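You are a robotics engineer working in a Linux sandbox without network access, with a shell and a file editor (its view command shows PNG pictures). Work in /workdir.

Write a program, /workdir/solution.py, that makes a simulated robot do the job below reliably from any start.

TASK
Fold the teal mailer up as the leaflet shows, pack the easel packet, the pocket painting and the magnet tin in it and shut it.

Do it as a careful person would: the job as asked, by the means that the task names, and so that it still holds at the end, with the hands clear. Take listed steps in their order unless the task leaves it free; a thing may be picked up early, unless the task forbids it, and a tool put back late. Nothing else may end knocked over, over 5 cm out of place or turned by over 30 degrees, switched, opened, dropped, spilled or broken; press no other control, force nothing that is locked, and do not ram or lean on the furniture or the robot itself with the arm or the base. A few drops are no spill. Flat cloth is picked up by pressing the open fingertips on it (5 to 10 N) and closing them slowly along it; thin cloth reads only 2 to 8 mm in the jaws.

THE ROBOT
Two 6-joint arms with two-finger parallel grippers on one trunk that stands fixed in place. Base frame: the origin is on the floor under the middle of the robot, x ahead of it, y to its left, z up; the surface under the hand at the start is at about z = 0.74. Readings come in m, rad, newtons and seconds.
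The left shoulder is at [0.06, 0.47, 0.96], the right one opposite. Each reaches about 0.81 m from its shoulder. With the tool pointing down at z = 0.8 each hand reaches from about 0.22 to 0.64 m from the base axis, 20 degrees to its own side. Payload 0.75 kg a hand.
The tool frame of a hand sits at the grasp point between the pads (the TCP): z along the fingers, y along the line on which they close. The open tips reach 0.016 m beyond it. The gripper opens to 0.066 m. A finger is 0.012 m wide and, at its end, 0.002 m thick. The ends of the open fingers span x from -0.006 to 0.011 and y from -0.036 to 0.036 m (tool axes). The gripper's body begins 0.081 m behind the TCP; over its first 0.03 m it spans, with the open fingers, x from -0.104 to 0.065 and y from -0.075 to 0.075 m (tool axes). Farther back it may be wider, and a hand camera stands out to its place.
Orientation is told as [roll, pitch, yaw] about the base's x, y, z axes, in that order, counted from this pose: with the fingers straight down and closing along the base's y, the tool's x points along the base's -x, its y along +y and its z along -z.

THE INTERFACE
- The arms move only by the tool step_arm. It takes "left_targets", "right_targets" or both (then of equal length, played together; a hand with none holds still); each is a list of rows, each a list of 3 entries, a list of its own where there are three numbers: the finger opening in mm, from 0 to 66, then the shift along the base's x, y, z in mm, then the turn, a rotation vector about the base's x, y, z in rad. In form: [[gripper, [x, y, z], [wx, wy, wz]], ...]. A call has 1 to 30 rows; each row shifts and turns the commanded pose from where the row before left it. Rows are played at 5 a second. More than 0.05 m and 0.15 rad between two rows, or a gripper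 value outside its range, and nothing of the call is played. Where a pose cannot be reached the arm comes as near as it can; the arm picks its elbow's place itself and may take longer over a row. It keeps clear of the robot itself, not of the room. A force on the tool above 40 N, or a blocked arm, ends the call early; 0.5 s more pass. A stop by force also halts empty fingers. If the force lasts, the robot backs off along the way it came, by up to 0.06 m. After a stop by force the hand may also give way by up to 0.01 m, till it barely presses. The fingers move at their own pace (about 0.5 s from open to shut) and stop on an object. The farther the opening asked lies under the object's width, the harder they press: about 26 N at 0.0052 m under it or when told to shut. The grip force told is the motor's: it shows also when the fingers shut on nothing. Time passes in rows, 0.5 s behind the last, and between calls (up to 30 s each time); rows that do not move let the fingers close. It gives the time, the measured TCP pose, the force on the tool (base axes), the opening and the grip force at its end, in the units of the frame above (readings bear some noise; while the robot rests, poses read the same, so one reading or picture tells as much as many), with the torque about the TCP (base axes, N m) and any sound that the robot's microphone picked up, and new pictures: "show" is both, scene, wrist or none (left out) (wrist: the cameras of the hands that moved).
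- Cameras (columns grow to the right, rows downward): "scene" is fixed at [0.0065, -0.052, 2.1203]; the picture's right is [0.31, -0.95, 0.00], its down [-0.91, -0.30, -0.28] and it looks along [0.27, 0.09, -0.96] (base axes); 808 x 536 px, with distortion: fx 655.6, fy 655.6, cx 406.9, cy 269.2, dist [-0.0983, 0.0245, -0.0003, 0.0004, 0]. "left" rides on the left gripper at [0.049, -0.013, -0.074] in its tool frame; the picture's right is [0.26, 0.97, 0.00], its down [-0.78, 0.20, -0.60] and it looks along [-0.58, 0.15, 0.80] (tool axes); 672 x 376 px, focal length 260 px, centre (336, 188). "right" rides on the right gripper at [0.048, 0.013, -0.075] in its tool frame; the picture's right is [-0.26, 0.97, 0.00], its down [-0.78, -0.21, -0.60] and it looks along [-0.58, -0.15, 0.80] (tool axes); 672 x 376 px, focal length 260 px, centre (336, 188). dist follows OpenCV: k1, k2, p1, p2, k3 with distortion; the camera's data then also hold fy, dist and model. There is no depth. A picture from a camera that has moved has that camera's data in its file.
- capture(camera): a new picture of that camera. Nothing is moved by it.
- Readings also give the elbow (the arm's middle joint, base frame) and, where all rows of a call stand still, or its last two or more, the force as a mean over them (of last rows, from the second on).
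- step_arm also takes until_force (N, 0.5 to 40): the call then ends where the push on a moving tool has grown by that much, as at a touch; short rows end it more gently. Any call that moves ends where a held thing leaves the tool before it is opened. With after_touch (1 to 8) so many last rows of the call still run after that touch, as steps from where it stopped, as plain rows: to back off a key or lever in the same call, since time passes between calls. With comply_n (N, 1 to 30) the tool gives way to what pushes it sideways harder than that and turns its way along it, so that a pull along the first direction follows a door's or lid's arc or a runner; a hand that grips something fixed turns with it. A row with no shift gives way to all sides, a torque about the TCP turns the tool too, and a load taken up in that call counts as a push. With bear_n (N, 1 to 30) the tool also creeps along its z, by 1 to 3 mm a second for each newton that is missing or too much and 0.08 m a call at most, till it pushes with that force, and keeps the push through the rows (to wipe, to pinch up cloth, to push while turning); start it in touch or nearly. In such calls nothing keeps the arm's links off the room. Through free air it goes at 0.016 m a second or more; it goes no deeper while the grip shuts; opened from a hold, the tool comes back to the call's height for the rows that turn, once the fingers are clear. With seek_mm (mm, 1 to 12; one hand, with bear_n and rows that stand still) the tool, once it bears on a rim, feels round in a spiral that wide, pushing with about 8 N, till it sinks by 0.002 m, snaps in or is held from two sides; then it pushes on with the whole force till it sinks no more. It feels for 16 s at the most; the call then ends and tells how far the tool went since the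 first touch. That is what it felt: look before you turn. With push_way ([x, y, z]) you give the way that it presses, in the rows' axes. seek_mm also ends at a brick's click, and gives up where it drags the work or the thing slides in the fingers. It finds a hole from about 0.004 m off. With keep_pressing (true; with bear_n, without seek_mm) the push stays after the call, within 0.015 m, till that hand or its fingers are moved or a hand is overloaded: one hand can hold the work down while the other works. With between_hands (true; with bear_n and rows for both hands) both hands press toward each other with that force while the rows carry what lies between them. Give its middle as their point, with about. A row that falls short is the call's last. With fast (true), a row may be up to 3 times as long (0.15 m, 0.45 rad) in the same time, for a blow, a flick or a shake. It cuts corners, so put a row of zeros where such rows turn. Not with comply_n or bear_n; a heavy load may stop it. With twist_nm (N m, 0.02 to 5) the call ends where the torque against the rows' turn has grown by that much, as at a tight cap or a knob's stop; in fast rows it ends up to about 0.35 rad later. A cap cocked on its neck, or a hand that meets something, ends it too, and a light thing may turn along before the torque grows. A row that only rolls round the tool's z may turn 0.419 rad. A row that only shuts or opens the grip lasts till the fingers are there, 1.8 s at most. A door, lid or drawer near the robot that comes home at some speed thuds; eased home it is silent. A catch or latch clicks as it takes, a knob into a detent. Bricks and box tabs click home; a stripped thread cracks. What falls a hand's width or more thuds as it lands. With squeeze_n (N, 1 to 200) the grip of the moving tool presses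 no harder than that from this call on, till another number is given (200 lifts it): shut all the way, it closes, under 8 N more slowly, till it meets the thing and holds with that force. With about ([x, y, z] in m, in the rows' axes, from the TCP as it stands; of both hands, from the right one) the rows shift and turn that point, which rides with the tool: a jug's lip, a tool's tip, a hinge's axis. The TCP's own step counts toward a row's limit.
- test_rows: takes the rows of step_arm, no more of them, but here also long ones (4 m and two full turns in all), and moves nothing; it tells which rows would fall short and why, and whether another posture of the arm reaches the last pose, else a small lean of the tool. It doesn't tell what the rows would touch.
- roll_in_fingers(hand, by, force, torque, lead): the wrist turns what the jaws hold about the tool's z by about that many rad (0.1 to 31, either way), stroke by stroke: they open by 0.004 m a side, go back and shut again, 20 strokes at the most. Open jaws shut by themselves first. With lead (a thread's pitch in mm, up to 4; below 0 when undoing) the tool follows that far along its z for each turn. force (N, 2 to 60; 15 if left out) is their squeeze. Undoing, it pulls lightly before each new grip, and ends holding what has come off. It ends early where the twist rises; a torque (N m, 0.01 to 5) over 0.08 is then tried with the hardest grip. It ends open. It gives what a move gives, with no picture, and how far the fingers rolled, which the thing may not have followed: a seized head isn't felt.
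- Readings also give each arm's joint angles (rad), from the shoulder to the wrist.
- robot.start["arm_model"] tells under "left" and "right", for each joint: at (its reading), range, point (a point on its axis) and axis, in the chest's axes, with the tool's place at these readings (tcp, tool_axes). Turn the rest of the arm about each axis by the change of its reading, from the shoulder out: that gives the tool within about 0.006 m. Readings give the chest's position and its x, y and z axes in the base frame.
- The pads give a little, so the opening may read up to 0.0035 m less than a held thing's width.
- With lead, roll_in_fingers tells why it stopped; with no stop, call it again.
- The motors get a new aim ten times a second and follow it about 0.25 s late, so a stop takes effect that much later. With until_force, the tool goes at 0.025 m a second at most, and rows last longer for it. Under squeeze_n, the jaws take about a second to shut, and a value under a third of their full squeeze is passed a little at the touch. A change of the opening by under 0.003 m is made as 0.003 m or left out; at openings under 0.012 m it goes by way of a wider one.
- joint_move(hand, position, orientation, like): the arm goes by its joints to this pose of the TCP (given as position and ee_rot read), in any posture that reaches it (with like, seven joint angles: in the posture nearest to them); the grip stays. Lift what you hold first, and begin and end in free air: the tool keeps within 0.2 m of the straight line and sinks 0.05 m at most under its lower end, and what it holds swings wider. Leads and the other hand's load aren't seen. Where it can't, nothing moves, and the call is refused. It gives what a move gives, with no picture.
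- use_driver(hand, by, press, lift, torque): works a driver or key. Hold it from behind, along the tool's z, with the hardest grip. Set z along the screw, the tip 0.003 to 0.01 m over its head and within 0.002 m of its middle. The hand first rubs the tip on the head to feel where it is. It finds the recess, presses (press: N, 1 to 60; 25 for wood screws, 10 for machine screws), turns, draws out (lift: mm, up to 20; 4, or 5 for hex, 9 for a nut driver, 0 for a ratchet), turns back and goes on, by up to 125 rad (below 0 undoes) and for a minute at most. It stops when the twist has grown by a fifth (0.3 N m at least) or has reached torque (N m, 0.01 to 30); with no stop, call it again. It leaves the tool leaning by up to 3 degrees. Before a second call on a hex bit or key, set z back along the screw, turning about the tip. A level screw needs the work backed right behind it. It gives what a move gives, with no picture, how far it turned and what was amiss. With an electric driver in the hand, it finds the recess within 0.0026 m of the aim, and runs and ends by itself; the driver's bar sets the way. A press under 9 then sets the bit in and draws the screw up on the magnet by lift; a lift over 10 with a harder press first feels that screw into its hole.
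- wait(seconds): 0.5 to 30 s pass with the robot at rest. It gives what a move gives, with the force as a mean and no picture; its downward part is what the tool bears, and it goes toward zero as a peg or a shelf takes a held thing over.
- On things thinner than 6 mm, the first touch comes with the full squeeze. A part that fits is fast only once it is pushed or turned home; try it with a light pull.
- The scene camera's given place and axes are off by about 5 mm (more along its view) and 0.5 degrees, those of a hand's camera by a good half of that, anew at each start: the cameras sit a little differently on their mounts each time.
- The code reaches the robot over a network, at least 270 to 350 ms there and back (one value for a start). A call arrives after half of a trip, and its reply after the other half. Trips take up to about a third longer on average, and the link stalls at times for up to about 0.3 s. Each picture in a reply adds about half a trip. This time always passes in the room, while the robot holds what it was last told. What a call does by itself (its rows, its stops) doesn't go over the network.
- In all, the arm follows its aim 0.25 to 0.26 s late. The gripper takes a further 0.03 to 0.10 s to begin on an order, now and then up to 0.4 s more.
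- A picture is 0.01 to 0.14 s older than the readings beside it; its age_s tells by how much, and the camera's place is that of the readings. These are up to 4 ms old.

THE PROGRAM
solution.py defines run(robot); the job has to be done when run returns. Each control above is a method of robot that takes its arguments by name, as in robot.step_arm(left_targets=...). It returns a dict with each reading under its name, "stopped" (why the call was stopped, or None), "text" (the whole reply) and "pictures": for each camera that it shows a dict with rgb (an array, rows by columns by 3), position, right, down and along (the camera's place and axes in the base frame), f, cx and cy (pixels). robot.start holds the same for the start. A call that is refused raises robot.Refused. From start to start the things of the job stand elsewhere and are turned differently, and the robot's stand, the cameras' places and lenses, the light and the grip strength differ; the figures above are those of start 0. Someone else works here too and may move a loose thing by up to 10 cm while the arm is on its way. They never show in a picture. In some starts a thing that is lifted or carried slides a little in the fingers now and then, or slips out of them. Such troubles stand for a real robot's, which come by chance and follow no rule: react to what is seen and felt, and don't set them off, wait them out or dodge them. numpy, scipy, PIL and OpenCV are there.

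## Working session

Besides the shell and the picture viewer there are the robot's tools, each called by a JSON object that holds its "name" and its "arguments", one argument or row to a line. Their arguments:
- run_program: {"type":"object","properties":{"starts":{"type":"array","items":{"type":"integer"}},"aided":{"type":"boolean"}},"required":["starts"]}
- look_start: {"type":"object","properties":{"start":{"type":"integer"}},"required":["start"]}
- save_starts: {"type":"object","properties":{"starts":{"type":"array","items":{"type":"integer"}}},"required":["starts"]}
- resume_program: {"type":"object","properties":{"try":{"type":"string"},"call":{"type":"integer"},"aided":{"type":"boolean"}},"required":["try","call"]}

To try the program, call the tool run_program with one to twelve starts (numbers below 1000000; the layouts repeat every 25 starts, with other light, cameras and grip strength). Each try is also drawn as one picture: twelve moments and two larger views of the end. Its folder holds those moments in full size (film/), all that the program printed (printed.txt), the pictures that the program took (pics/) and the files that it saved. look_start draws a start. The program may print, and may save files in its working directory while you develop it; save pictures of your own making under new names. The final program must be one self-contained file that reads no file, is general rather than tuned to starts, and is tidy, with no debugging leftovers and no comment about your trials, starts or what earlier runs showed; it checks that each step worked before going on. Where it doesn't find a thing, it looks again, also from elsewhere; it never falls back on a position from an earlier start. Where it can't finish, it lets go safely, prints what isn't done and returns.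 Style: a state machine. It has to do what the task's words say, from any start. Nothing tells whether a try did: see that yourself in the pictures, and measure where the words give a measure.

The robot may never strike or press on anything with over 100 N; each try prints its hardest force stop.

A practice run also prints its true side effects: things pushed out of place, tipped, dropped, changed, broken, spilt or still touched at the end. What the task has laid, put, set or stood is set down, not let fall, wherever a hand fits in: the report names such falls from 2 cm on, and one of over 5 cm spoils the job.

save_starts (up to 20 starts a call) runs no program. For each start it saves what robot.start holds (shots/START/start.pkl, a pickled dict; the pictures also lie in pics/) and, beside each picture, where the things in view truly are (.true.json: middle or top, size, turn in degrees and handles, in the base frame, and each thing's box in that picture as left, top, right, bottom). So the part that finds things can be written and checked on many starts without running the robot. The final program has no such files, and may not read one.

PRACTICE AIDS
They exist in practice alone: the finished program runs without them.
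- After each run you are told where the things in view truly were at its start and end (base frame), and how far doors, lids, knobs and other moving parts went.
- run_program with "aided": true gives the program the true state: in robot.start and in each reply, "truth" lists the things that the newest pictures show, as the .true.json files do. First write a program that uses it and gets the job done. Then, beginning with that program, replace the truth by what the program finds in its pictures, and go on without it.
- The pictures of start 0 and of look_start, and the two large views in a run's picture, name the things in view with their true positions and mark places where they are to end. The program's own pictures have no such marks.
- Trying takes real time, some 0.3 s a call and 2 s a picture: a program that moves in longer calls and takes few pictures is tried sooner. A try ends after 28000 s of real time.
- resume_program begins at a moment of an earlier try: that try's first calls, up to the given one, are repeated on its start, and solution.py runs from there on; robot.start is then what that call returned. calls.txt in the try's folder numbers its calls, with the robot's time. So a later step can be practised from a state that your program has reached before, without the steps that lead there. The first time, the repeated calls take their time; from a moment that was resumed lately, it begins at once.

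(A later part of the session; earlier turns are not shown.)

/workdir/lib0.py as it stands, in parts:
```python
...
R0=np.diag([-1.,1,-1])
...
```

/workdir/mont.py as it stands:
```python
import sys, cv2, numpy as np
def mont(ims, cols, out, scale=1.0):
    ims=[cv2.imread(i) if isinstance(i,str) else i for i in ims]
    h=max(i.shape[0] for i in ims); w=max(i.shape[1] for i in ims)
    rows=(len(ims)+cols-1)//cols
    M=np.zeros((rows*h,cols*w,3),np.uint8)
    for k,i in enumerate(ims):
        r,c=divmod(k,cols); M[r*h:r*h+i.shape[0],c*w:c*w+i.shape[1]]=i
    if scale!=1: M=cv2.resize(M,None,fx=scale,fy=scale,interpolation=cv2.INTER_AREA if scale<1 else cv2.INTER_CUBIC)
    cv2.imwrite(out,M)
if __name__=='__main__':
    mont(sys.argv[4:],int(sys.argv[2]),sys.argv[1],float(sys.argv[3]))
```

View /workdir/v/a.png

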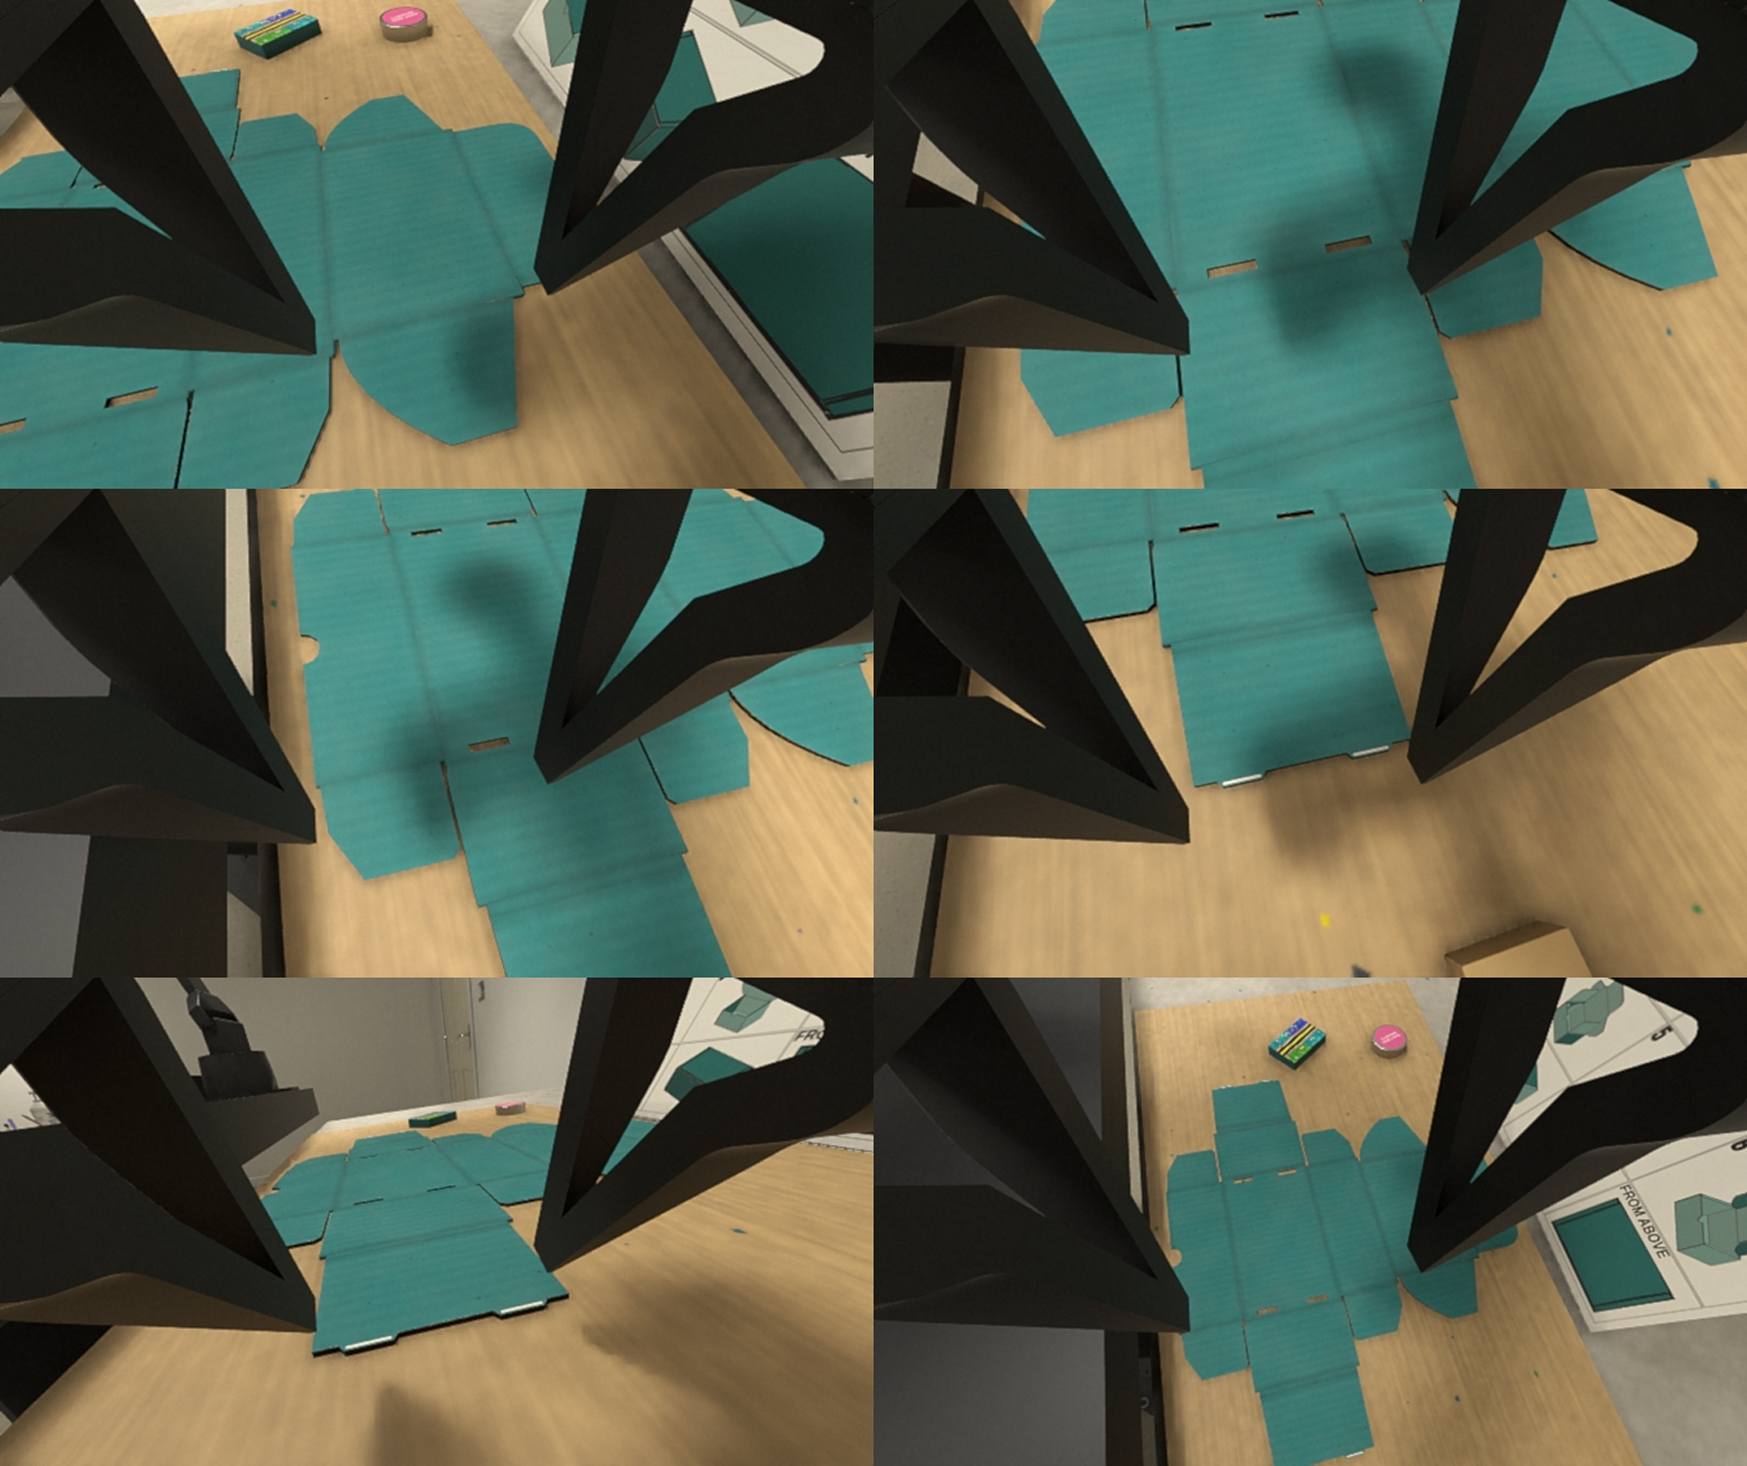

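View /workdir/v/b.png

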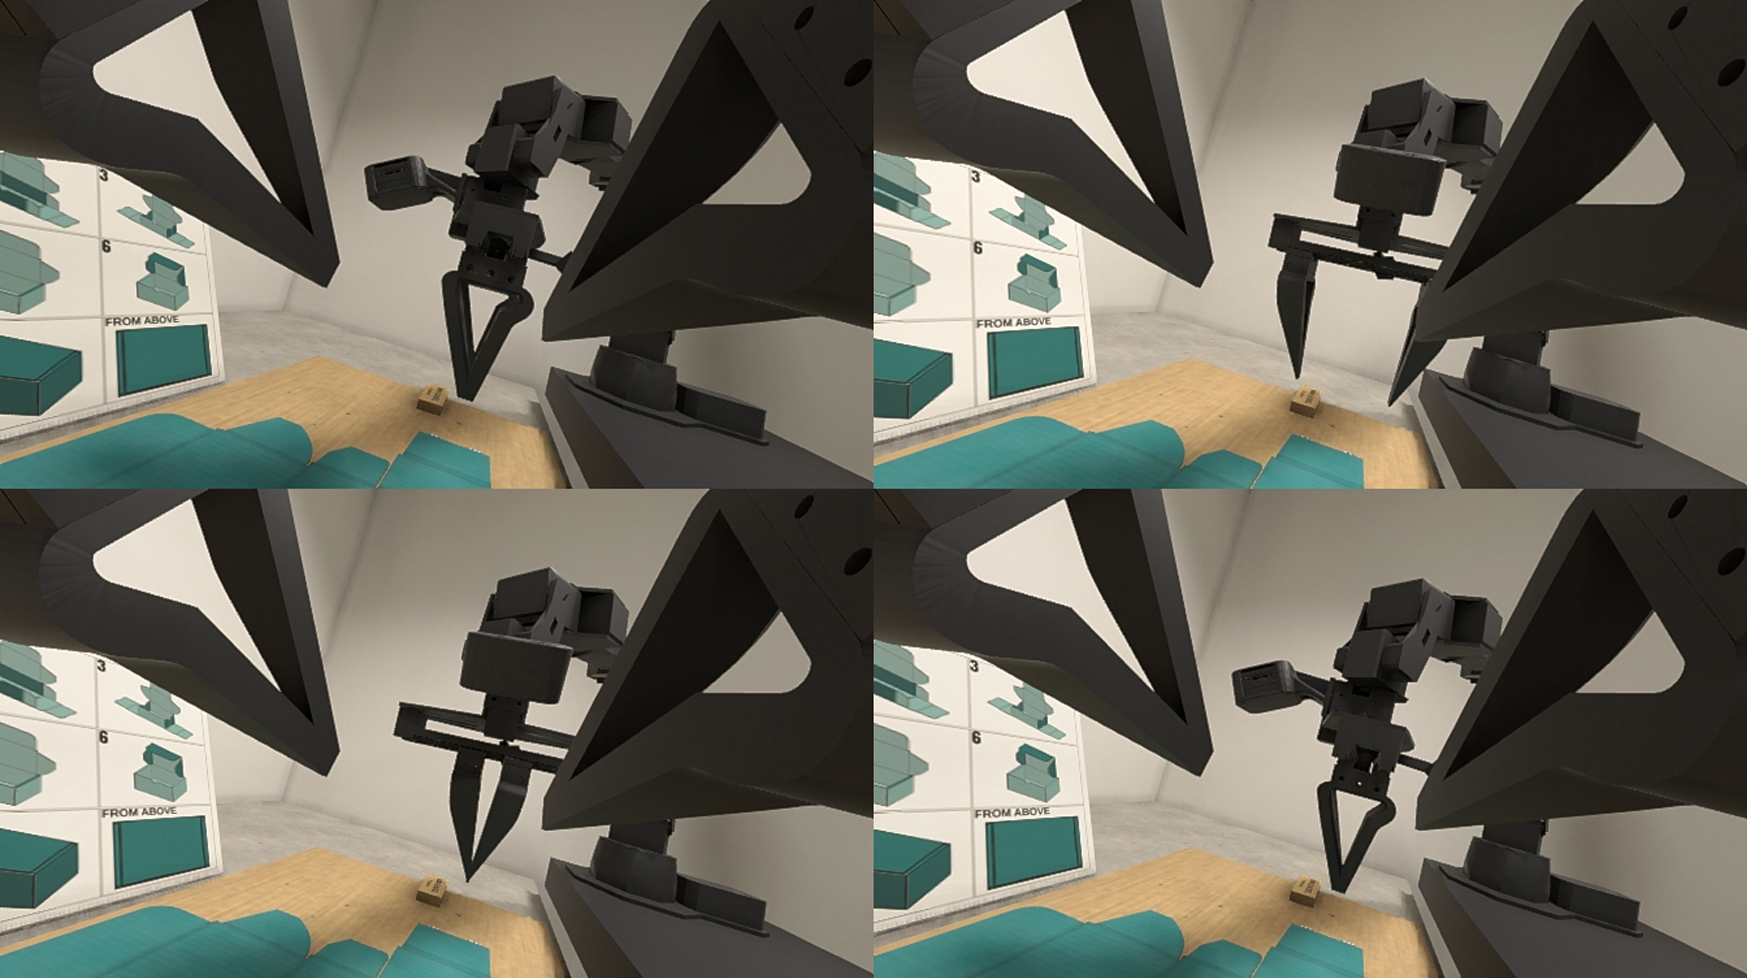

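View /workdir/v/c.png

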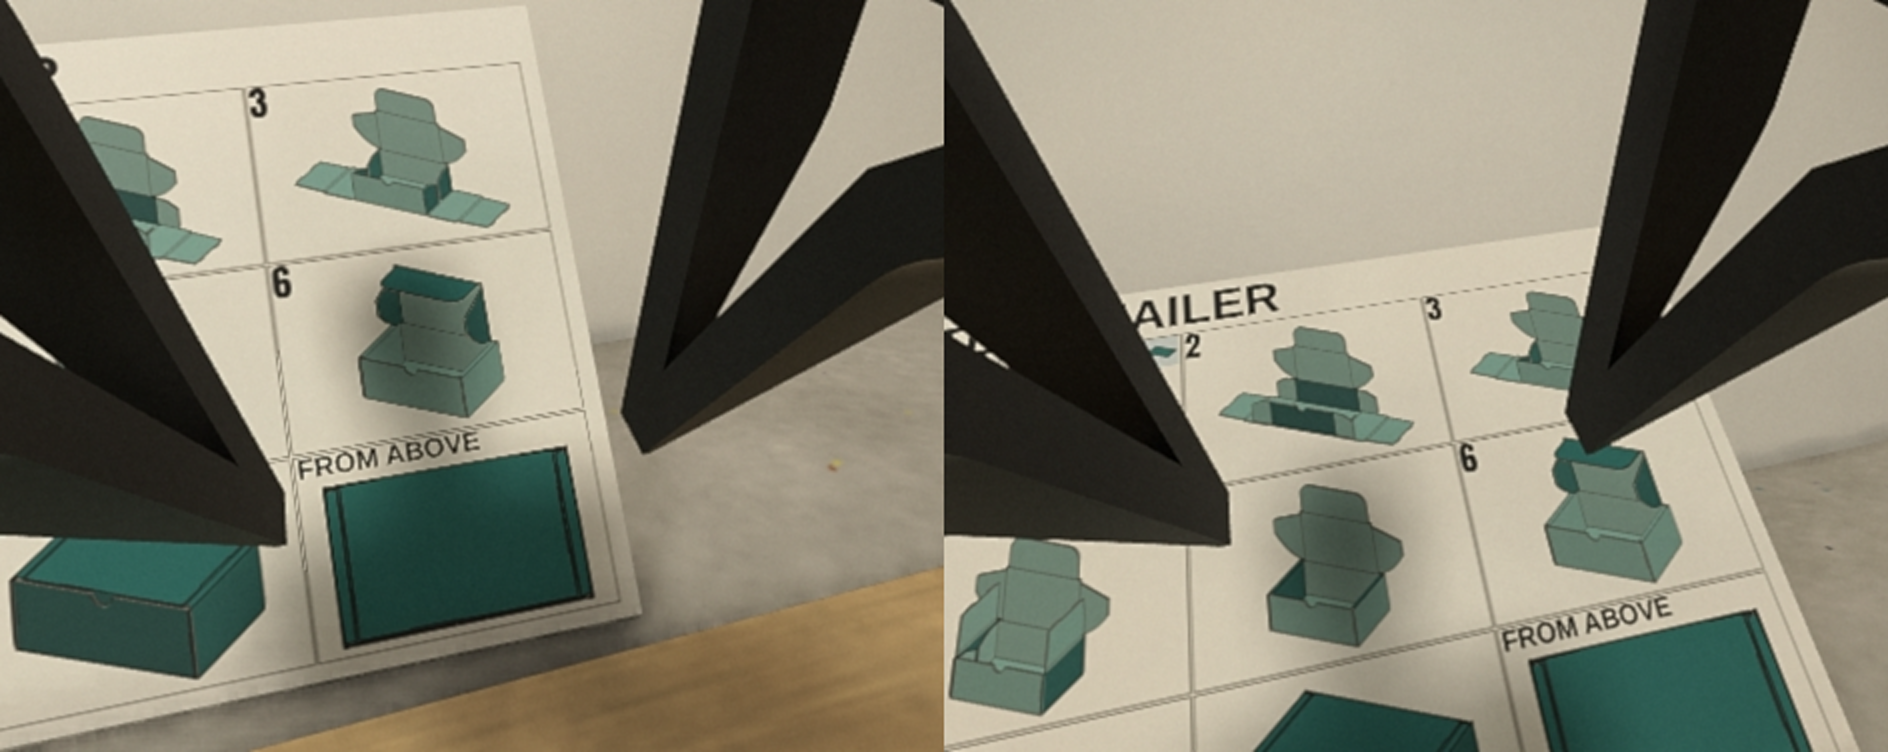

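```bash
cd /workdir
cat > t.py <<'E'
import pickle,cv2,numpy as np
from mont import mont
L=pickle.load(open('runs/004_start22/log.pkl','rb'))
def proj(p,X):
    R=np.array([p['right'],p['down'],p['along']]); c=(X-p['position'])@R.T
    x=c[...,0]/c[...,2]; y=c[...,1]/c[...,2]
    if 'dist' in p:
        k1,k2,p1,p2,k3=p['dist']; r=x*x+y*y; s=1+k1*r+k2*r*r+k3*r**3
        x,y=x*s+2*p1*x*y+p2*(r+2*x*x), y*s+p1*(r+2*y*y)+2*p2*x*y
    return np.stack([p['f']*x+p['cx'],p.get('fy',p['f'])*y+p['cy']],-1)
if __name__=='__main__':
  c=np.array([0.333,-0.018,0.7515]); a=0.007
  S=3
  u,v=np.meshgrid(np.arange(-250,250,1/S),np.arange(-135,300,1/S)[::-1])
  x=v/1000;y=-u/1000
  X=np.stack([c[0]+x*np.cos(a)-y*np.sin(a),c[1]+x*np.sin(a)+y*np.cos(a),0*x+c[2]],-1)
  p=L[0][2]['pictures']['scene']; m=proj(p,X).astype(np.float32)
  im=cv2.remap(p['rgb'][...,::-1],m[...,0]-.5,m[...,1]-.5,cv2.INTER_CUBIC)
  cv2.imwrite('v/a.png',im)
  # half outline guess
E
python3 t.py
```

```text
(no output)
```

View /workdir/v/a.png

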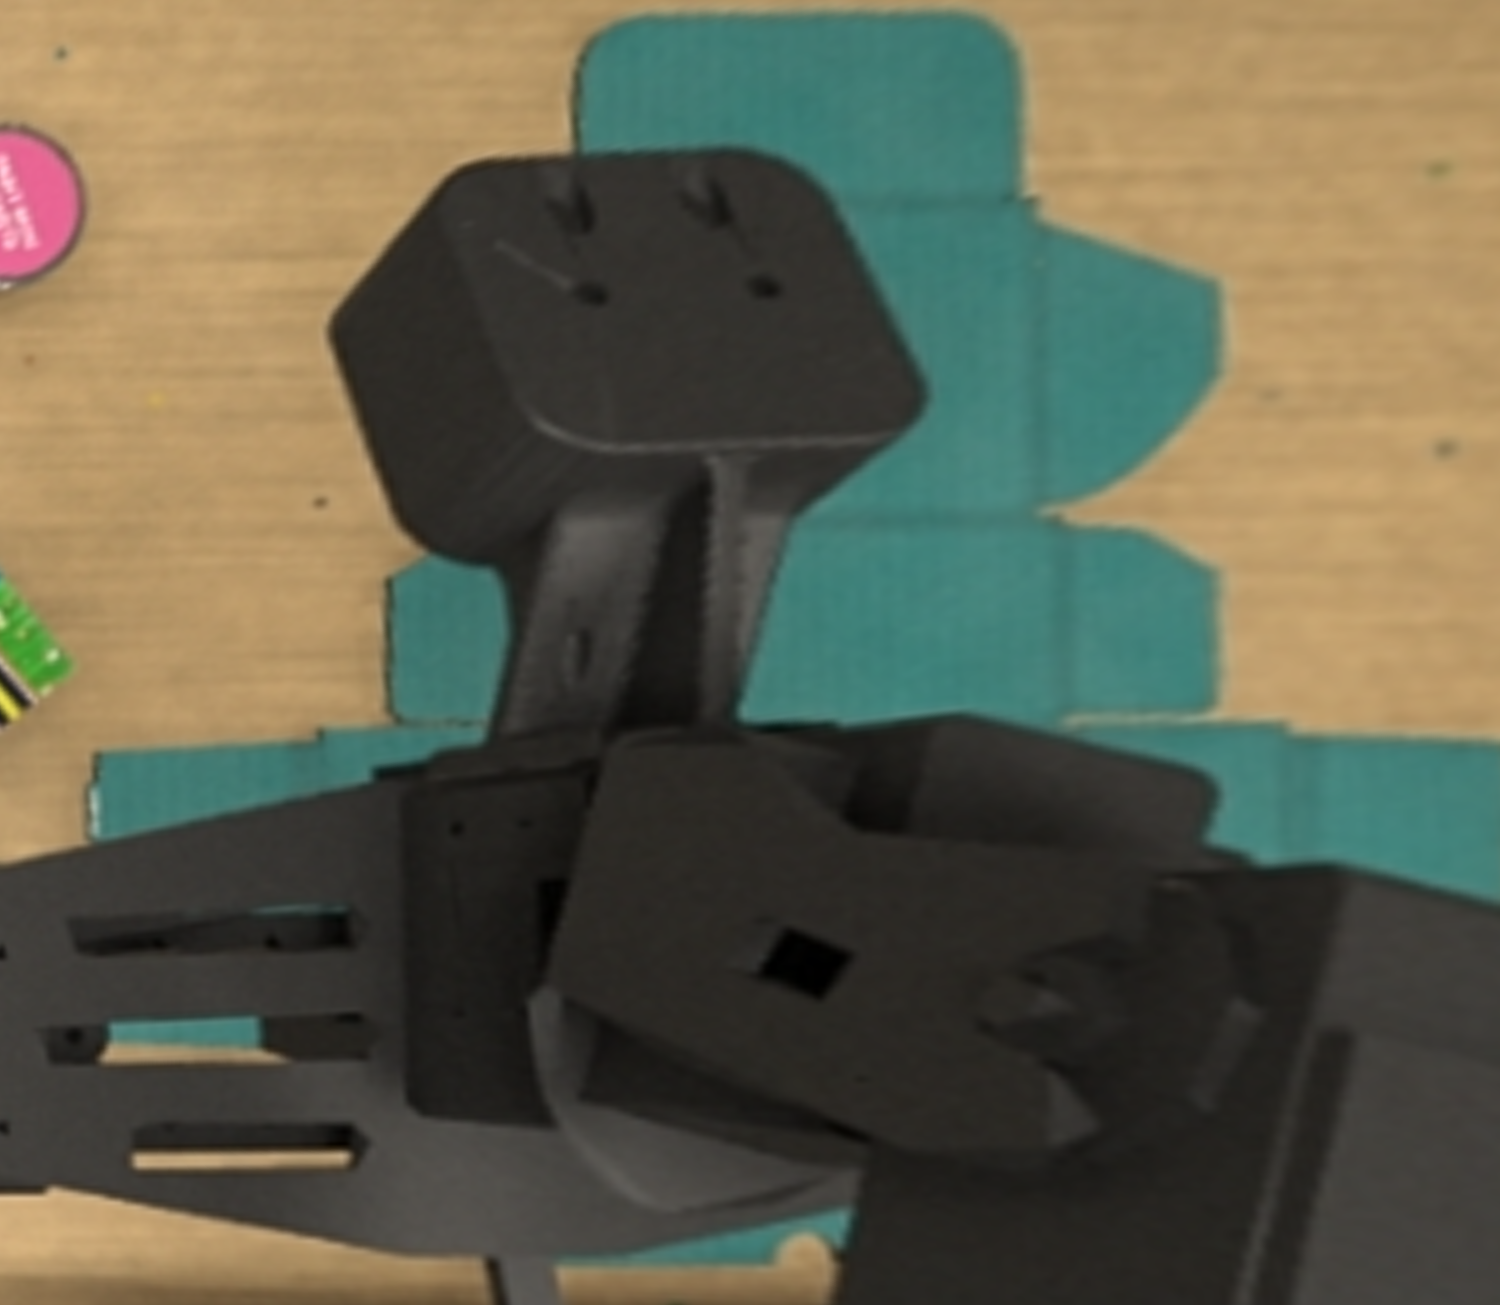

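```bash
cd /workdir; cat > fit0.py <<'E'
import pickle,cv2,numpy as np
from scipy.spatial.transform import Rotation as Rot
from scipy.optimize import least_squares
from scipy.ndimage import map_coordinates
np.set_printoptions(suppress=True,linewidth=200,precision=2)
HALF=np.array([(290,0),(290,52),(287,63),(279,71),(268,74),(228,74),(228,77),(221,77),(200,138),(171,138),(150,122),(137,106),(130,94),(126,77),(123,77),(123,85),(120,85),(120,112),(105,137),(62,137),(57,133),(57,86),(54,86),(54,160),(50,160),(48,232),(38,232),(37,235),(18,235),(17,232),(-17,232),(-18,235),(-37,235),(-38,232),(-48,232),(-50,160),(-54,160),(-54,86),(-57,86),(-57,133),(-62,137),(-105,137),(-120,112),(-120,85),(-122,85),(-122,9),(-115,7),(-112,0)],float)
def full(H): return np.r_[H,H[-2:0:-1]*[1,-1]]
def proj(p,C,R,X):
    c=(X-C)@R.T
    z=np.maximum(c[...,2],1e-3); x=c[...,0]/z; y=c[...,1]/z
    if 'dist' in p:
        k1,k2,p1,p2,k3=p['dist']; r=x*x+y*y; s=1+k1*r+k2*r*r+k3*r**3
        x,y=x*s+2*p1*x*y+p2*(r+2*x*x), y*s+p1*(r+2*y*y)+2*p2*x*y
    return np.stack([p['f']*x+p['cx']-.5,p.get('fy',p['f'])*y+p['cy']-.5],-1)
def cam(p,c,a):
    Rm=Rot.from_euler('z',a).as_matrix()
    R=np.array([p['right'],p['down'],p['along']]); U,_,V=np.linalg.svd(R); R=U@V
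    return Rm.T@(np.array(p['position'])-c)*1000, R@Rm
def rect(p,C,R,xr,yr,S,z=2.9):
    u,v=np.meshgrid(np.arange(yr[1],yr[0],-1/S)-.5/S,np.arange(xr[1],xr[0],-1/S)-.5/S)
    m=proj(p,C,R,np.stack([v,u,0*u+z],-1)).astype(np.float32)
    return cv2.remap(p['rgb'][...,::-1],m[...,0],m[...,1],cv2.INTER_CUBIC)
def samples(P,step=3):
    out=[]
    for i in range(len(P)):
        a,b=P[i],P[(i+1)%len(P)]; L=np.linalg.norm(b-a)
        if L<8: continue
        n=int((L-4)/step)+1
        for t in np.linspace(2.5/L,1-2.5/L,n): out.append((i,t))
    o=np.array(out); return o[:,0].astype(int),o[:,1]
def pts(P,I,T):
    a,b=P[I],P[(I+1)%len(P)]; d=(b-a)/np.linalg.norm(b-a,axis=1)[:,None]
    return a+(b-a)*T[:,None], np.c_[d[:,1],-d[:,0]]
def measure(p,C,R,P,rng):
    I,T=samples(P); X,N=pts(P,I,T)
    z=np.where(((C[:2]-X)*N).sum(1)>0,0,2.9); X3=np.c_[X,z]
    u=proj(p,C,R,X3); t=proj(p,C,R,X3+np.c_[-N[:,1],N[:,0],0*z]*.1)-u; o=proj(p,C,R,X3+np.c_[N,0*z]*.1)-u
    n=np.c_[t[:,1],-t[:,0]]; n/=np.linalg.norm(n,axis=1)[:,None]+1e-9; n*=np.sign((n*o).sum(1))[:,None]
    im=cv2.GaussianBlur(p['rgb'].astype(np.float32),(0,0),0.7)
    s=np.arange(-rng-5,rng+5.1,.5); g=u[:,None]+n[:,None]*s[None,:,None]
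    v=cv2.remap(im,g[...,0].astype(np.float32),g[...,1].astype(np.float32),cv2.INTER_LINEAR,borderValue=0)
    r,gr,b=v[...,0],v[...,1],v[...,2]; sm=r+gr+b+15
    w=r-b; teal=(gr-r)/sm>.10; wood=((r-b)/sm>.08)&(r>70)
    d=np.zeros_like(w); d[:,10:-10]=(r[:,11:-9]-r[:,9:-11])*(teal[:,:-20]|teal[:,5:-15])*(wood[:,15:-5]&wood[:,18:-2])
    k=d.argmax(1); ar=np.arange(len(k)); ok=(d[ar,k]>8)&(((X3-C)@R[2])>30)
    D=np.gradient(r,axis=1); kk=np.clip(k,3,len(s)-4)[:,None]+np.arange(-3,4); ww=np.maximum(D[ar[:,None],kk],0)**2+1e-9
    off=(s[kk]*ww).sum(1)/ww.sum(1)
    return I[ok],T[ok],z[ok],(u+n*off[:,None])[ok],n[ok]
def upd(C,R,x): return C+x[:3], R@Rot.from_rotvec(x[3:]/200).as_matrix().T
def fit(p,C,R,P,rngs=(30,20,12,6,3,3)):
    for rng in rngs:
        I,T,z,U,n=measure(p,C,R,P,rng); X=np.c_[pts(P,I,T)[0],z]
        f=lambda x:np.r_[((proj(p,*upd(C,R,x),X)-U)*n).sum(1),x*0.01*rng]
        s=least_squares(f,np.zeros(6),loss='cauchy',f_scale=max(.4,rng/6)); C,R=upd(C,R,s.x)
    return C,R,len(I),np.median(abs(s.fun[:-6]))
if __name__=='__main__':
    from mont import mont
    L=pickle.load(open('runs/004_start22/log.pkl','rb'))
    c=np.array([0.333,-0.018,0.7488]); a=0.008
    V=[]
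    for i,h in [(5,'right'),(6,'right'),(7,'right'),(8,'right'),(9,'right'),(10,'right'),(11,'right'),(0,'scene'),(12,'scene')]:
        p=L[i][2]['pictures'][h]; C0,R0=cam(p,c,a); C,R,n,e=fit(p,C0,R0,full(HALF))
        print(i,h,n,round(e,2),C-C0,np.degrees(Rot.from_matrix(R.T@R0).as_rotvec())); V.append([p,C,R])
    pickle.dump(V,open('V.pkl','wb'))
    ims=[]
    for k,xr,yr in [(0,(100,300),(-160,0)),(1,(-65,135),(-190,-30)),(2,(-135,65),(-150,10)),(3,(-100,100),(-245,-85))]:
        S=4; im=rect(*V[k],xr,yr,S); P=full(HALF)
        cv2.polylines(im,[(np.c_[yr[1]-P[:,1],xr[1]-P[:,0]]*S).astype(np.int32)],True,(0,0,255),1); ims.append(im)
    mont(ims,2,'v/a.png')
E
python3 fit0.py
```

```text
5 right 248 0.43 [ 3.94  1.13 -4.57] [-0.01 -0.32  1.61]
6 right 121 0.28 [ 8.52  0.66 -2.96] [-0.58  0.71  2.  ]
7 right 214 0.41 [ 6.44 -2.87 -4.56] [0.33 0.07 1.81]
8 right 137 0.37 [ 2.69  1.81 -5.64] [-0.43 -0.52  1.53]
9 right 317 0.21 [ 3.73  3.54 -3.31] [ 0.17 -0.84  1.78]
10 right 427 0.4 [ 2.91 -3.41 -7.87] [ 0.51 -0.29  1.69]
11 right 441 0.47 [ 4.28 -4.99 -4.86] [ 0.35 -0.06  1.6 ]
0 scene 291 0.25 [ -2.01  12.97 -10.55] [-0.15 -0.31 -0.34]
12 scene 428 0.21 [ 2.75 11.33 -8.31] [-0.06  0.1  -0.29]
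```

View /workdir/v/a.png

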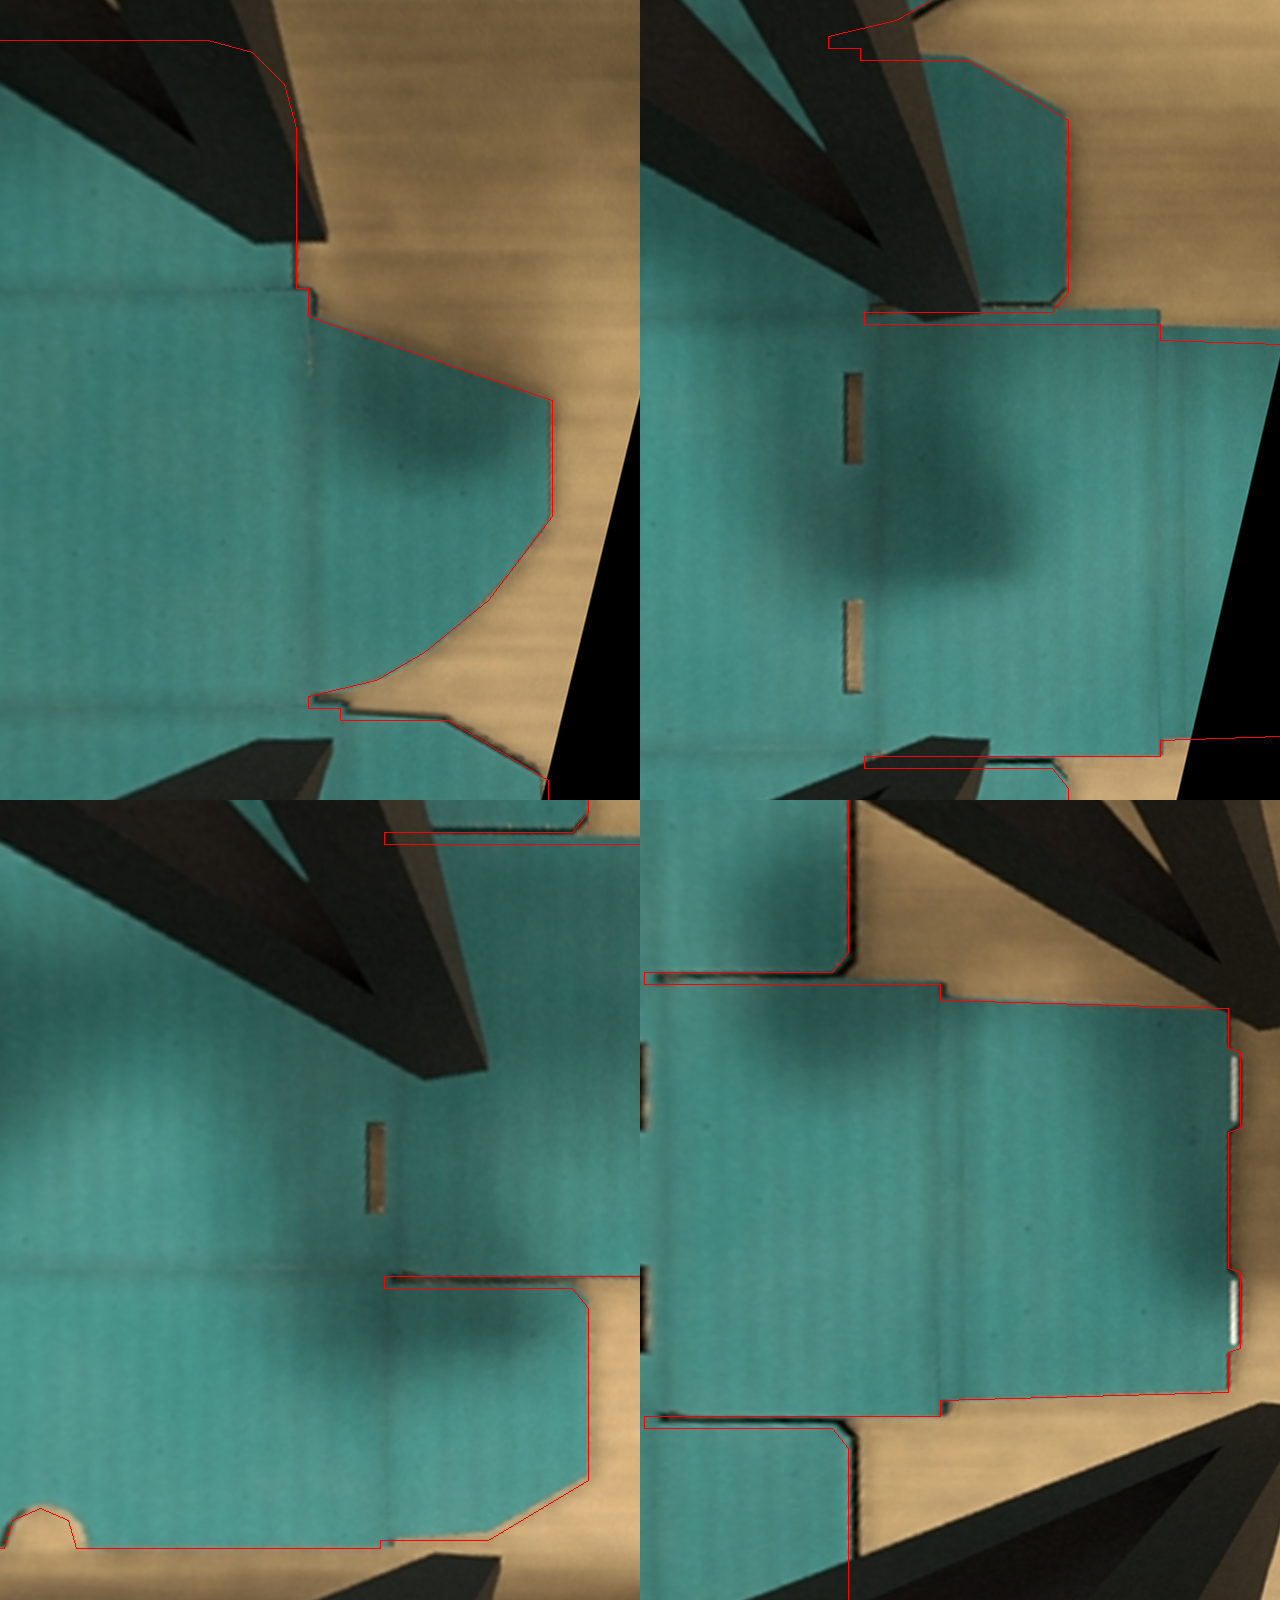

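```bash
cd /workdir; cat > lib1.py <<'E'
import numpy as np, pickle
from scipy.spatial.transform import Rotation as Rot
np.set_printoptions(suppress=True,linewidth=220,precision=1)
R0=np.diag([-1.,1,-1])
def ori(r=0,p=0,y=0): return Rot.from_euler('xyz',[r,p,y],degrees=True).as_matrix()@R0
def rx(a): return Rot.from_euler('x',a,degrees=True).as_matrix()
def ry(a): return Rot.from_euler('y',a,degrees=True).as_matrix()
def rz(a): return Rot.from_euler('z',a,degrees=True).as_matrix()
SH={'front wall':'F','back wall':'B','lid':'Lid','tuck flap':'T','left outer wall':'LO','left wall top':'LT','left inner wall':'LI','right outer wall':'RO','right wall top':'RT','right inner wall':'RI','left front ear':'LFe','left back ear':'LBe','right front ear':'RFe','right back ear':'RBe','left lid wing':'LW','right lid wing':'RW'}
class Rig:
    def __init__(s,robot,c):
        s.r=robot; s.last=robot.start; s.cmd={}; s.g={}; s.log=[]; s.c=np.array(c,float); s.n=0
        for h in ('left','right'):
            s.cmd[h]=s.pose(h); s.g[h]=min(66,s.last[h+'_finger_gap']*1000)
    def pose(s,h):
        return np.array(s.last[h+'_position'])*1000-s.c,Rot.from_euler('xyz',s.last[h+'_ee_rot']).as_matrix()@R0
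    def truth(s):
        o=''
        for t in s.last.get('truth',[]):
            if t['name']=='teal mailer': o=f"M{np.array(t['centre'])*1000-s.c} {t['yaw']+90} {t['tilt']} "+o
            if 'now' in t and abs(t['now'])>0.4: o+=f"{SH[t['name'][12:]]}={t['now']:.0f} "
        return o
    def go(s,h,way,off=(0,0,16),v=30,w=0.13,show='none',tag='',**kw):
        off=np.array(off,float); rows=[]; P,R=s.cmd[h]; g=s.g[h]
        if isinstance(way,tuple): way=[way]
        for p1,R1,g1 in way:
            p0=P+R@off; p1=p0 if p1 is None else np.array(p1,float); R1=R if R1 is None else R1; g=g if g1 is None else g1
            dr=Rot.from_matrix(R1@R.T).as_rotvec()
            n=max(1,int(np.ceil(np.linalg.norm(p1-p0)/v)),int(np.ceil(np.linalg.norm(dr)/w)))
            for i in range(1,n+1):
                R=Rot.from_rotvec(dr/n).as_matrix()@R; Pn=p0+(p1-p0)*i/n-R@off
                rows.append([float(g),(Pn-P).tolist(),(dr/n).tolist()]); P=Pn
        for i in range(0,len(rows),30):
            s.last=s.r.step_arm(show=show if i+30>=len(rows) else 'none',**{h+'_targets':rows[i:i+30]},**kw); s.n+=1
            if s.last['stopped']: break
            if 'out of reach' in s.last['text']: print(s.last['text']); s.save(); raise SystemError('reach')
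        s.cmd[h]=(P,R); s.g[h]=g; p,Rm=s.pose(h)
        ex=[l for l in s.last['text'].split('\n') if not l.startswith(('left_','right_','time','chest','left joints','right joints','stops so'))]
        print(s.n,tag,h[0],'t',s.last['time'],'cmd',P+R@off,'is',p+Rm@off,'F',s.last[h+'_force'],'g%.1f'%(s.last[h+'_finger_gap']*1000),'|',s.truth(),ex or '')
        if s.last['stopped']: s.cmd[h]=(p,Rm)
        s.log.append((tag,dict(s.cmd),s.last))
        return p+Rm@off
    def wait(s,t):
        s.last=s.r.wait(seconds=t); s.n+=1; print(s.n,'wait',s.last['time'],s.truth())
    def save(s,n='log.pkl'): pickle.dump(s.log,open(n,'wb'))
E
cat lib1.py - > solution.py <<'E'
def run(robot):
    g=Rig(robot,[333,-18,749])
    g.go('right',([0,-260,150],ori(45),66))
    g.go('left',[([0,45,100],ori(-15),50),([0,45,25],None,None)])
    for z in (10,5,0,-5,-10): g.go('left',([0,45,z],None,None))
    o=(2,-35,16)
    g.go('right',([0,-260,25],None,66),o)
    for z in (10,5,0,-5,-8): g.go('right',([0,-260,z],None,None),o)
    for y in range(-245,-215,5): g.go('right',([0,y,-5],None,None),o,v=3,show='wrist' if y in(-245,-220) else 'none')
    for a in (2,4,6,9,12,16,20,25,30,40,50): g.go('right',([0,-88-132*np.cos(np.radians(a)),132*np.sin(np.radians(a))-5],None,None),o,v=4,show='both' if a in(12,30,50) else 'none')
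    g.go('right',([0,-260,130],None,None),o,show='both')
    for t in (1,5,20): g.wait(t)
    g.save()
E
```

```text
(no output)
```

{"name": "run_program", "arguments": {
  "starts": [22],
  "aided": true
}}

```text
start 22: the program ran to its end; ended at 73 s after 34 calls; force stops 0; side effects: order box is still touched; picture: runs/005_start22/film.png
truly, at the start (base frame, m): teal mailer middle [0.333, -0.018, 0.75], turned -90.0 degrees; easel packet middle [0.39, -0.38, 0.757], turned 93.0 degrees; teal mailer inside top [0.337, -0.018, 0.752], turned -90.0 degrees; pocket painting middle [0.419, 0.272, 0.757], turned -141.0 degrees; magnet tin middle [0.556, 0.252, 0.757], turned -159.0 degrees; teal mailer right wall top middle [0.334, -0.179, 0.75], turned to -0.0 degrees (shut 90.0, open 0.0); teal mailer right outer wall middle [0.334, -0.141, 0.75], turned to 0.0 degrees (shut 90.0, open 0.0); teal mailer right inner wall middle [0.335, -0.216, 0.75], turned to -0.0 degrees (shut 90.0, open 0.0); teal mailer right back ear middle [0.421, -0.126, 0.75], turned to 0.0 degrees (shut 90.0, open 0.0); teal mailer right front ear middle [0.247, -0.128, 0.75], turned to -0.0 degrees (shut 90.0, open 0.0); teal mailer right lid wing middle [0.509, -0.119, 0.75], turned to 0.0 degrees (shut 90.0, open 0.0); teal mailer back wall middle [0.422, -0.017, 0.75], turned to -0.0 degrees (shut 90.0, open 0.0); packing board middle [0.413, -0.017, 0.744], turned -90.0 degrees; teal mailer left inner wall middle [0.331, 0.18, 0.75], turned to -0.0 degrees (shut 90.0, open 0.0); teal mailer left wall top middle [0.332, 0.143, 0.75], turned to -0.0 degrees (shut 90.0, open 0.0); teal mailer left outer wall middle [0.332, 0.105, 0.75], turned to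 0.0 degrees (shut 90.0, open 0.0)
truly, at the end (base frame, m): teal mailer middle [0.335, -0.022, 0.75], turned -90.0 degrees; easel packet middle [0.391, -0.38, 0.757], turned 93.0 degrees; teal mailer inside top [0.339, -0.022, 0.752], turned -90.0 degrees; pocket painting middle [0.419, 0.271, 0.757], turned -141.0 degrees; magnet tin middle [0.556, 0.251, 0.757], turned -159.0 degrees; teal mailer left outer wall middle [0.334, 0.101, 0.751], turned to 0.0 degrees (shut 90.0, open 0.0); packing board middle [0.414, -0.018, 0.744], turned -89.0 degrees; teal mailer back wall middle [0.424, -0.021, 0.75], turned to 0.0 degrees (shut 90.0, open 0.0); teal mailer left back ear middle [0.421, 0.088, 0.75], turned to 0.0 degrees (shut 90.0, open 0.0); teal mailer front wall middle [0.247, -0.022, 0.75], turned to 0.0 degrees (shut 90.0, open 0.0); teal mailer left front ear middle [0.247, 0.087, 0.751], turned to 0.0 degrees (shut 90.0, open 0.0); teal mailer left wall top middle [0.334, 0.139, 0.751], turned to -0.0 degrees (shut 90.0, open 0.0); teal mailer left inner wall middle [0.334, 0.176, 0.751], turned to -0.0 degrees (shut 90.0, open 0.0); teal mailer right inner wall middle [0.336, -0.219, 0.756], turned to 4.4 degrees (shut 90.0, open 0.0); teal mailer right outer wall middle [0.336, -0.145, 0.75], turned to -0.0 degrees (shut 90.0, open 0.0); teal mailer lid middle [0.51, -0.02, 0.75], turned to -0.0 degrees (shut 90.0, open 0.0)
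truly, parts that move: teal mailer right wall top turns from 90 (shut) to 0 (open) degrees: -0 at the start, -0 to 20.7 on the way, 3.7 at the end; teal mailer right outer wall turns from 90 (shut) to 0 (open) degrees: 0 at the start, 0 to 4.4 on the way, -0 at the end; teal mailer right inner wall turns from 90 (shut) to 0 (open) degrees: -0 at the start, -0 to 20.8 on the way, 4.4 at the end; teal mailer right back ear turns from 90 (shut) to 0 (open) degrees: 0 at the start, 0 to 0 on the way, 0 at the end; teal mailer right front ear turns from 90 (shut) to 0 (open) degrees: -0 at the start, -0 to -0 on the way, 0 at the end; teal mailer right lid wing turns from 90 (shut) to 0 (open) degrees: 0 at the start, 0 to 0 on the way, 0 at the end; teal mailer back wall turns from 90 (shut) to 0 (open) degrees: -0 at the start, -0 to -0 on the way, 0 at the end; teal mailer left inner wall turns from 90 (shut) to 0 (open) degrees: -0 at the start, -0 to -0 on the way, -0 at the end
.9    2. ] F [-0.8, -0.5, 1.6] g66.0 | M[ 1. -2.  1.] 1.0 0  
13  r t 17.3 cmd [   0. -260.   -8.] is [  -0.5 -260.8    0.6] F [-1.4, -1.8, 8.0] g65.5 | M[ 1. -2.  1.] 1.0 0  
14  r t 19.3 cmd [   0. -245.   -5.] is [   0.6 -251.5    0.7] F [-2.5, -7.0, 8.5] g65.9 | M[ 1. -2.  1.] 1.0 0  
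15  r t 20.7 cmd [   0. -240.   -5.] is [  -1.7 -243.9    0.7] F [-2.5, -1.4, 1.2] g66.0 | M[ 1. -2.  1.] 1.0 0  
16  r t 21.9 cmd [   0. -235.   -5.] is [  -1.3 -238.9    0.7] F [-2.8, -3.1, 2.7] g65.9 | M[ 1. -2.  1.] 1.0 0  
17  r t 23.2 cmd [   0. -230.   -5.] is [   0.1 -234.9    0.8] F [-2.6, -4.9, 4.9] g65.9 | M[ 1. -2.  1.] 1.0 0  
18  r t 24.4 cmd [   0. -225.   -5.] is [   3.1 -234.9    1.1] F [-1.3, -7.9, 7.9] g66.0 | M[ 1. -2.  1.] 1.0 0  
19  r t 25.6 cmd [   0. -220.   -5.] is [   7.1 -234.7    0.9] F [-2.8, -13.0, 10.0] g66.0 | M[ 1. -2.  1.] 1.0 0  
20  r t 27.0 cmd [   0.  -219.9   -0.4] is [   6.3 -234.8    0.9] F [-0.2, -11.7, 6.3] g66.0 | M[ 1. -2.  1.] 1.0 0  
21  r t 28.2 cmd [   0.  -219.7    4.2] is [   3.6 -234.7    0.9] F [2.6, -10.4, -3.4] g66.0 | M[ 1. -2.  1.] 1.0 0  
22  r t 29.5 cmd [   0.  -219.3    8.8] is [   3.2 -234.7    4.9] F [1.3, -9.4, -5.2] g66.0 | M[ 1. -2.  1.] 1.0 0 RI=1 RT=1 RO=1  
23  r t 30.7 cmd [   0.  -218.4   15.6] is [   3.8 -233.7   12.3] F [1.2, -8.7, -2.8] g66.0 | M[ 1. -2.  1.] 1.0 0 RI=5 RT=4  
24  r t 31.9 cmd [   0.  -217.1   22.4] is [   4. -232.   20.] F [1.7, -8.6, -3.0] g66.0 | M[ 1. -2.  1.] 1.0 0 RI=7 RT=7  
25  r t 33.7 cmd [   0.  -214.9   31.4] is [   4.1 -228.8   29.5] F [1.9, -7.5, -1.4] g66.0 | M[ 1. -2.  1.] 1.0 0 RI=11 RT=11  
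26  r t 35.1 cmd [   0.  -212.    40.1] is [   3.9 -224.    39.1] F [2.2, -5.8, -2.9] g66.0 | M[ 1. -2.  1.] 1.0 0 RI=16 RT=15  
27  r t 36.5 cmd [   0.  -207.6   50.8] is [   3.4 -218.5   48.9] F [1.6, -4.4, -1.9] g66.0 | M[ 1. -2.  1.] 0.0 0 RI=18 RT=18 RO=2  
28  r t 38.0 cmd [   0.  -202.3   61. ] is [   3.2 -212.2   59. ] F [1.9, -2.9, -2.7] g66.0 | M[ 1. -2.  1.] 0.0 0 RI=21 RT=21 RO=4  
29  r t 40.3 cmd [   0.  -189.1   79.8] is [  -4.3 -191.9   76.7] F [-0.3, -0.8, -3.6] g66.0 | M[ 1. -3.  1.] 0.0 0 RI=4 RT=4  
30  r t 42.3 cmd [   0.  -172.8   96.1] is [  -3.2 -177.2   92.2] F [0.4, -0.6, -2.8] g66.0 | M[ 1. -3.  1.] 0.0 0 RT=4 RI=4  
31  r t 44.3 cmd [   0. -260.  130.] is [   1.  -257.7  132. ] F [3.3, 1.5, -2.2] g66.0 | M[ 1. -3.  1.] 0.0 0 RI=4  
32 wait 46.5 M[ 1. -3.  1.] 0.0 0 RI=4 
33 wait 52.3 M[ 2. -3.  1.] 0.0 0 RI=4 
34 wait 73.1 M[ 2. -4.  1.] 0.0 0 RI=4
```

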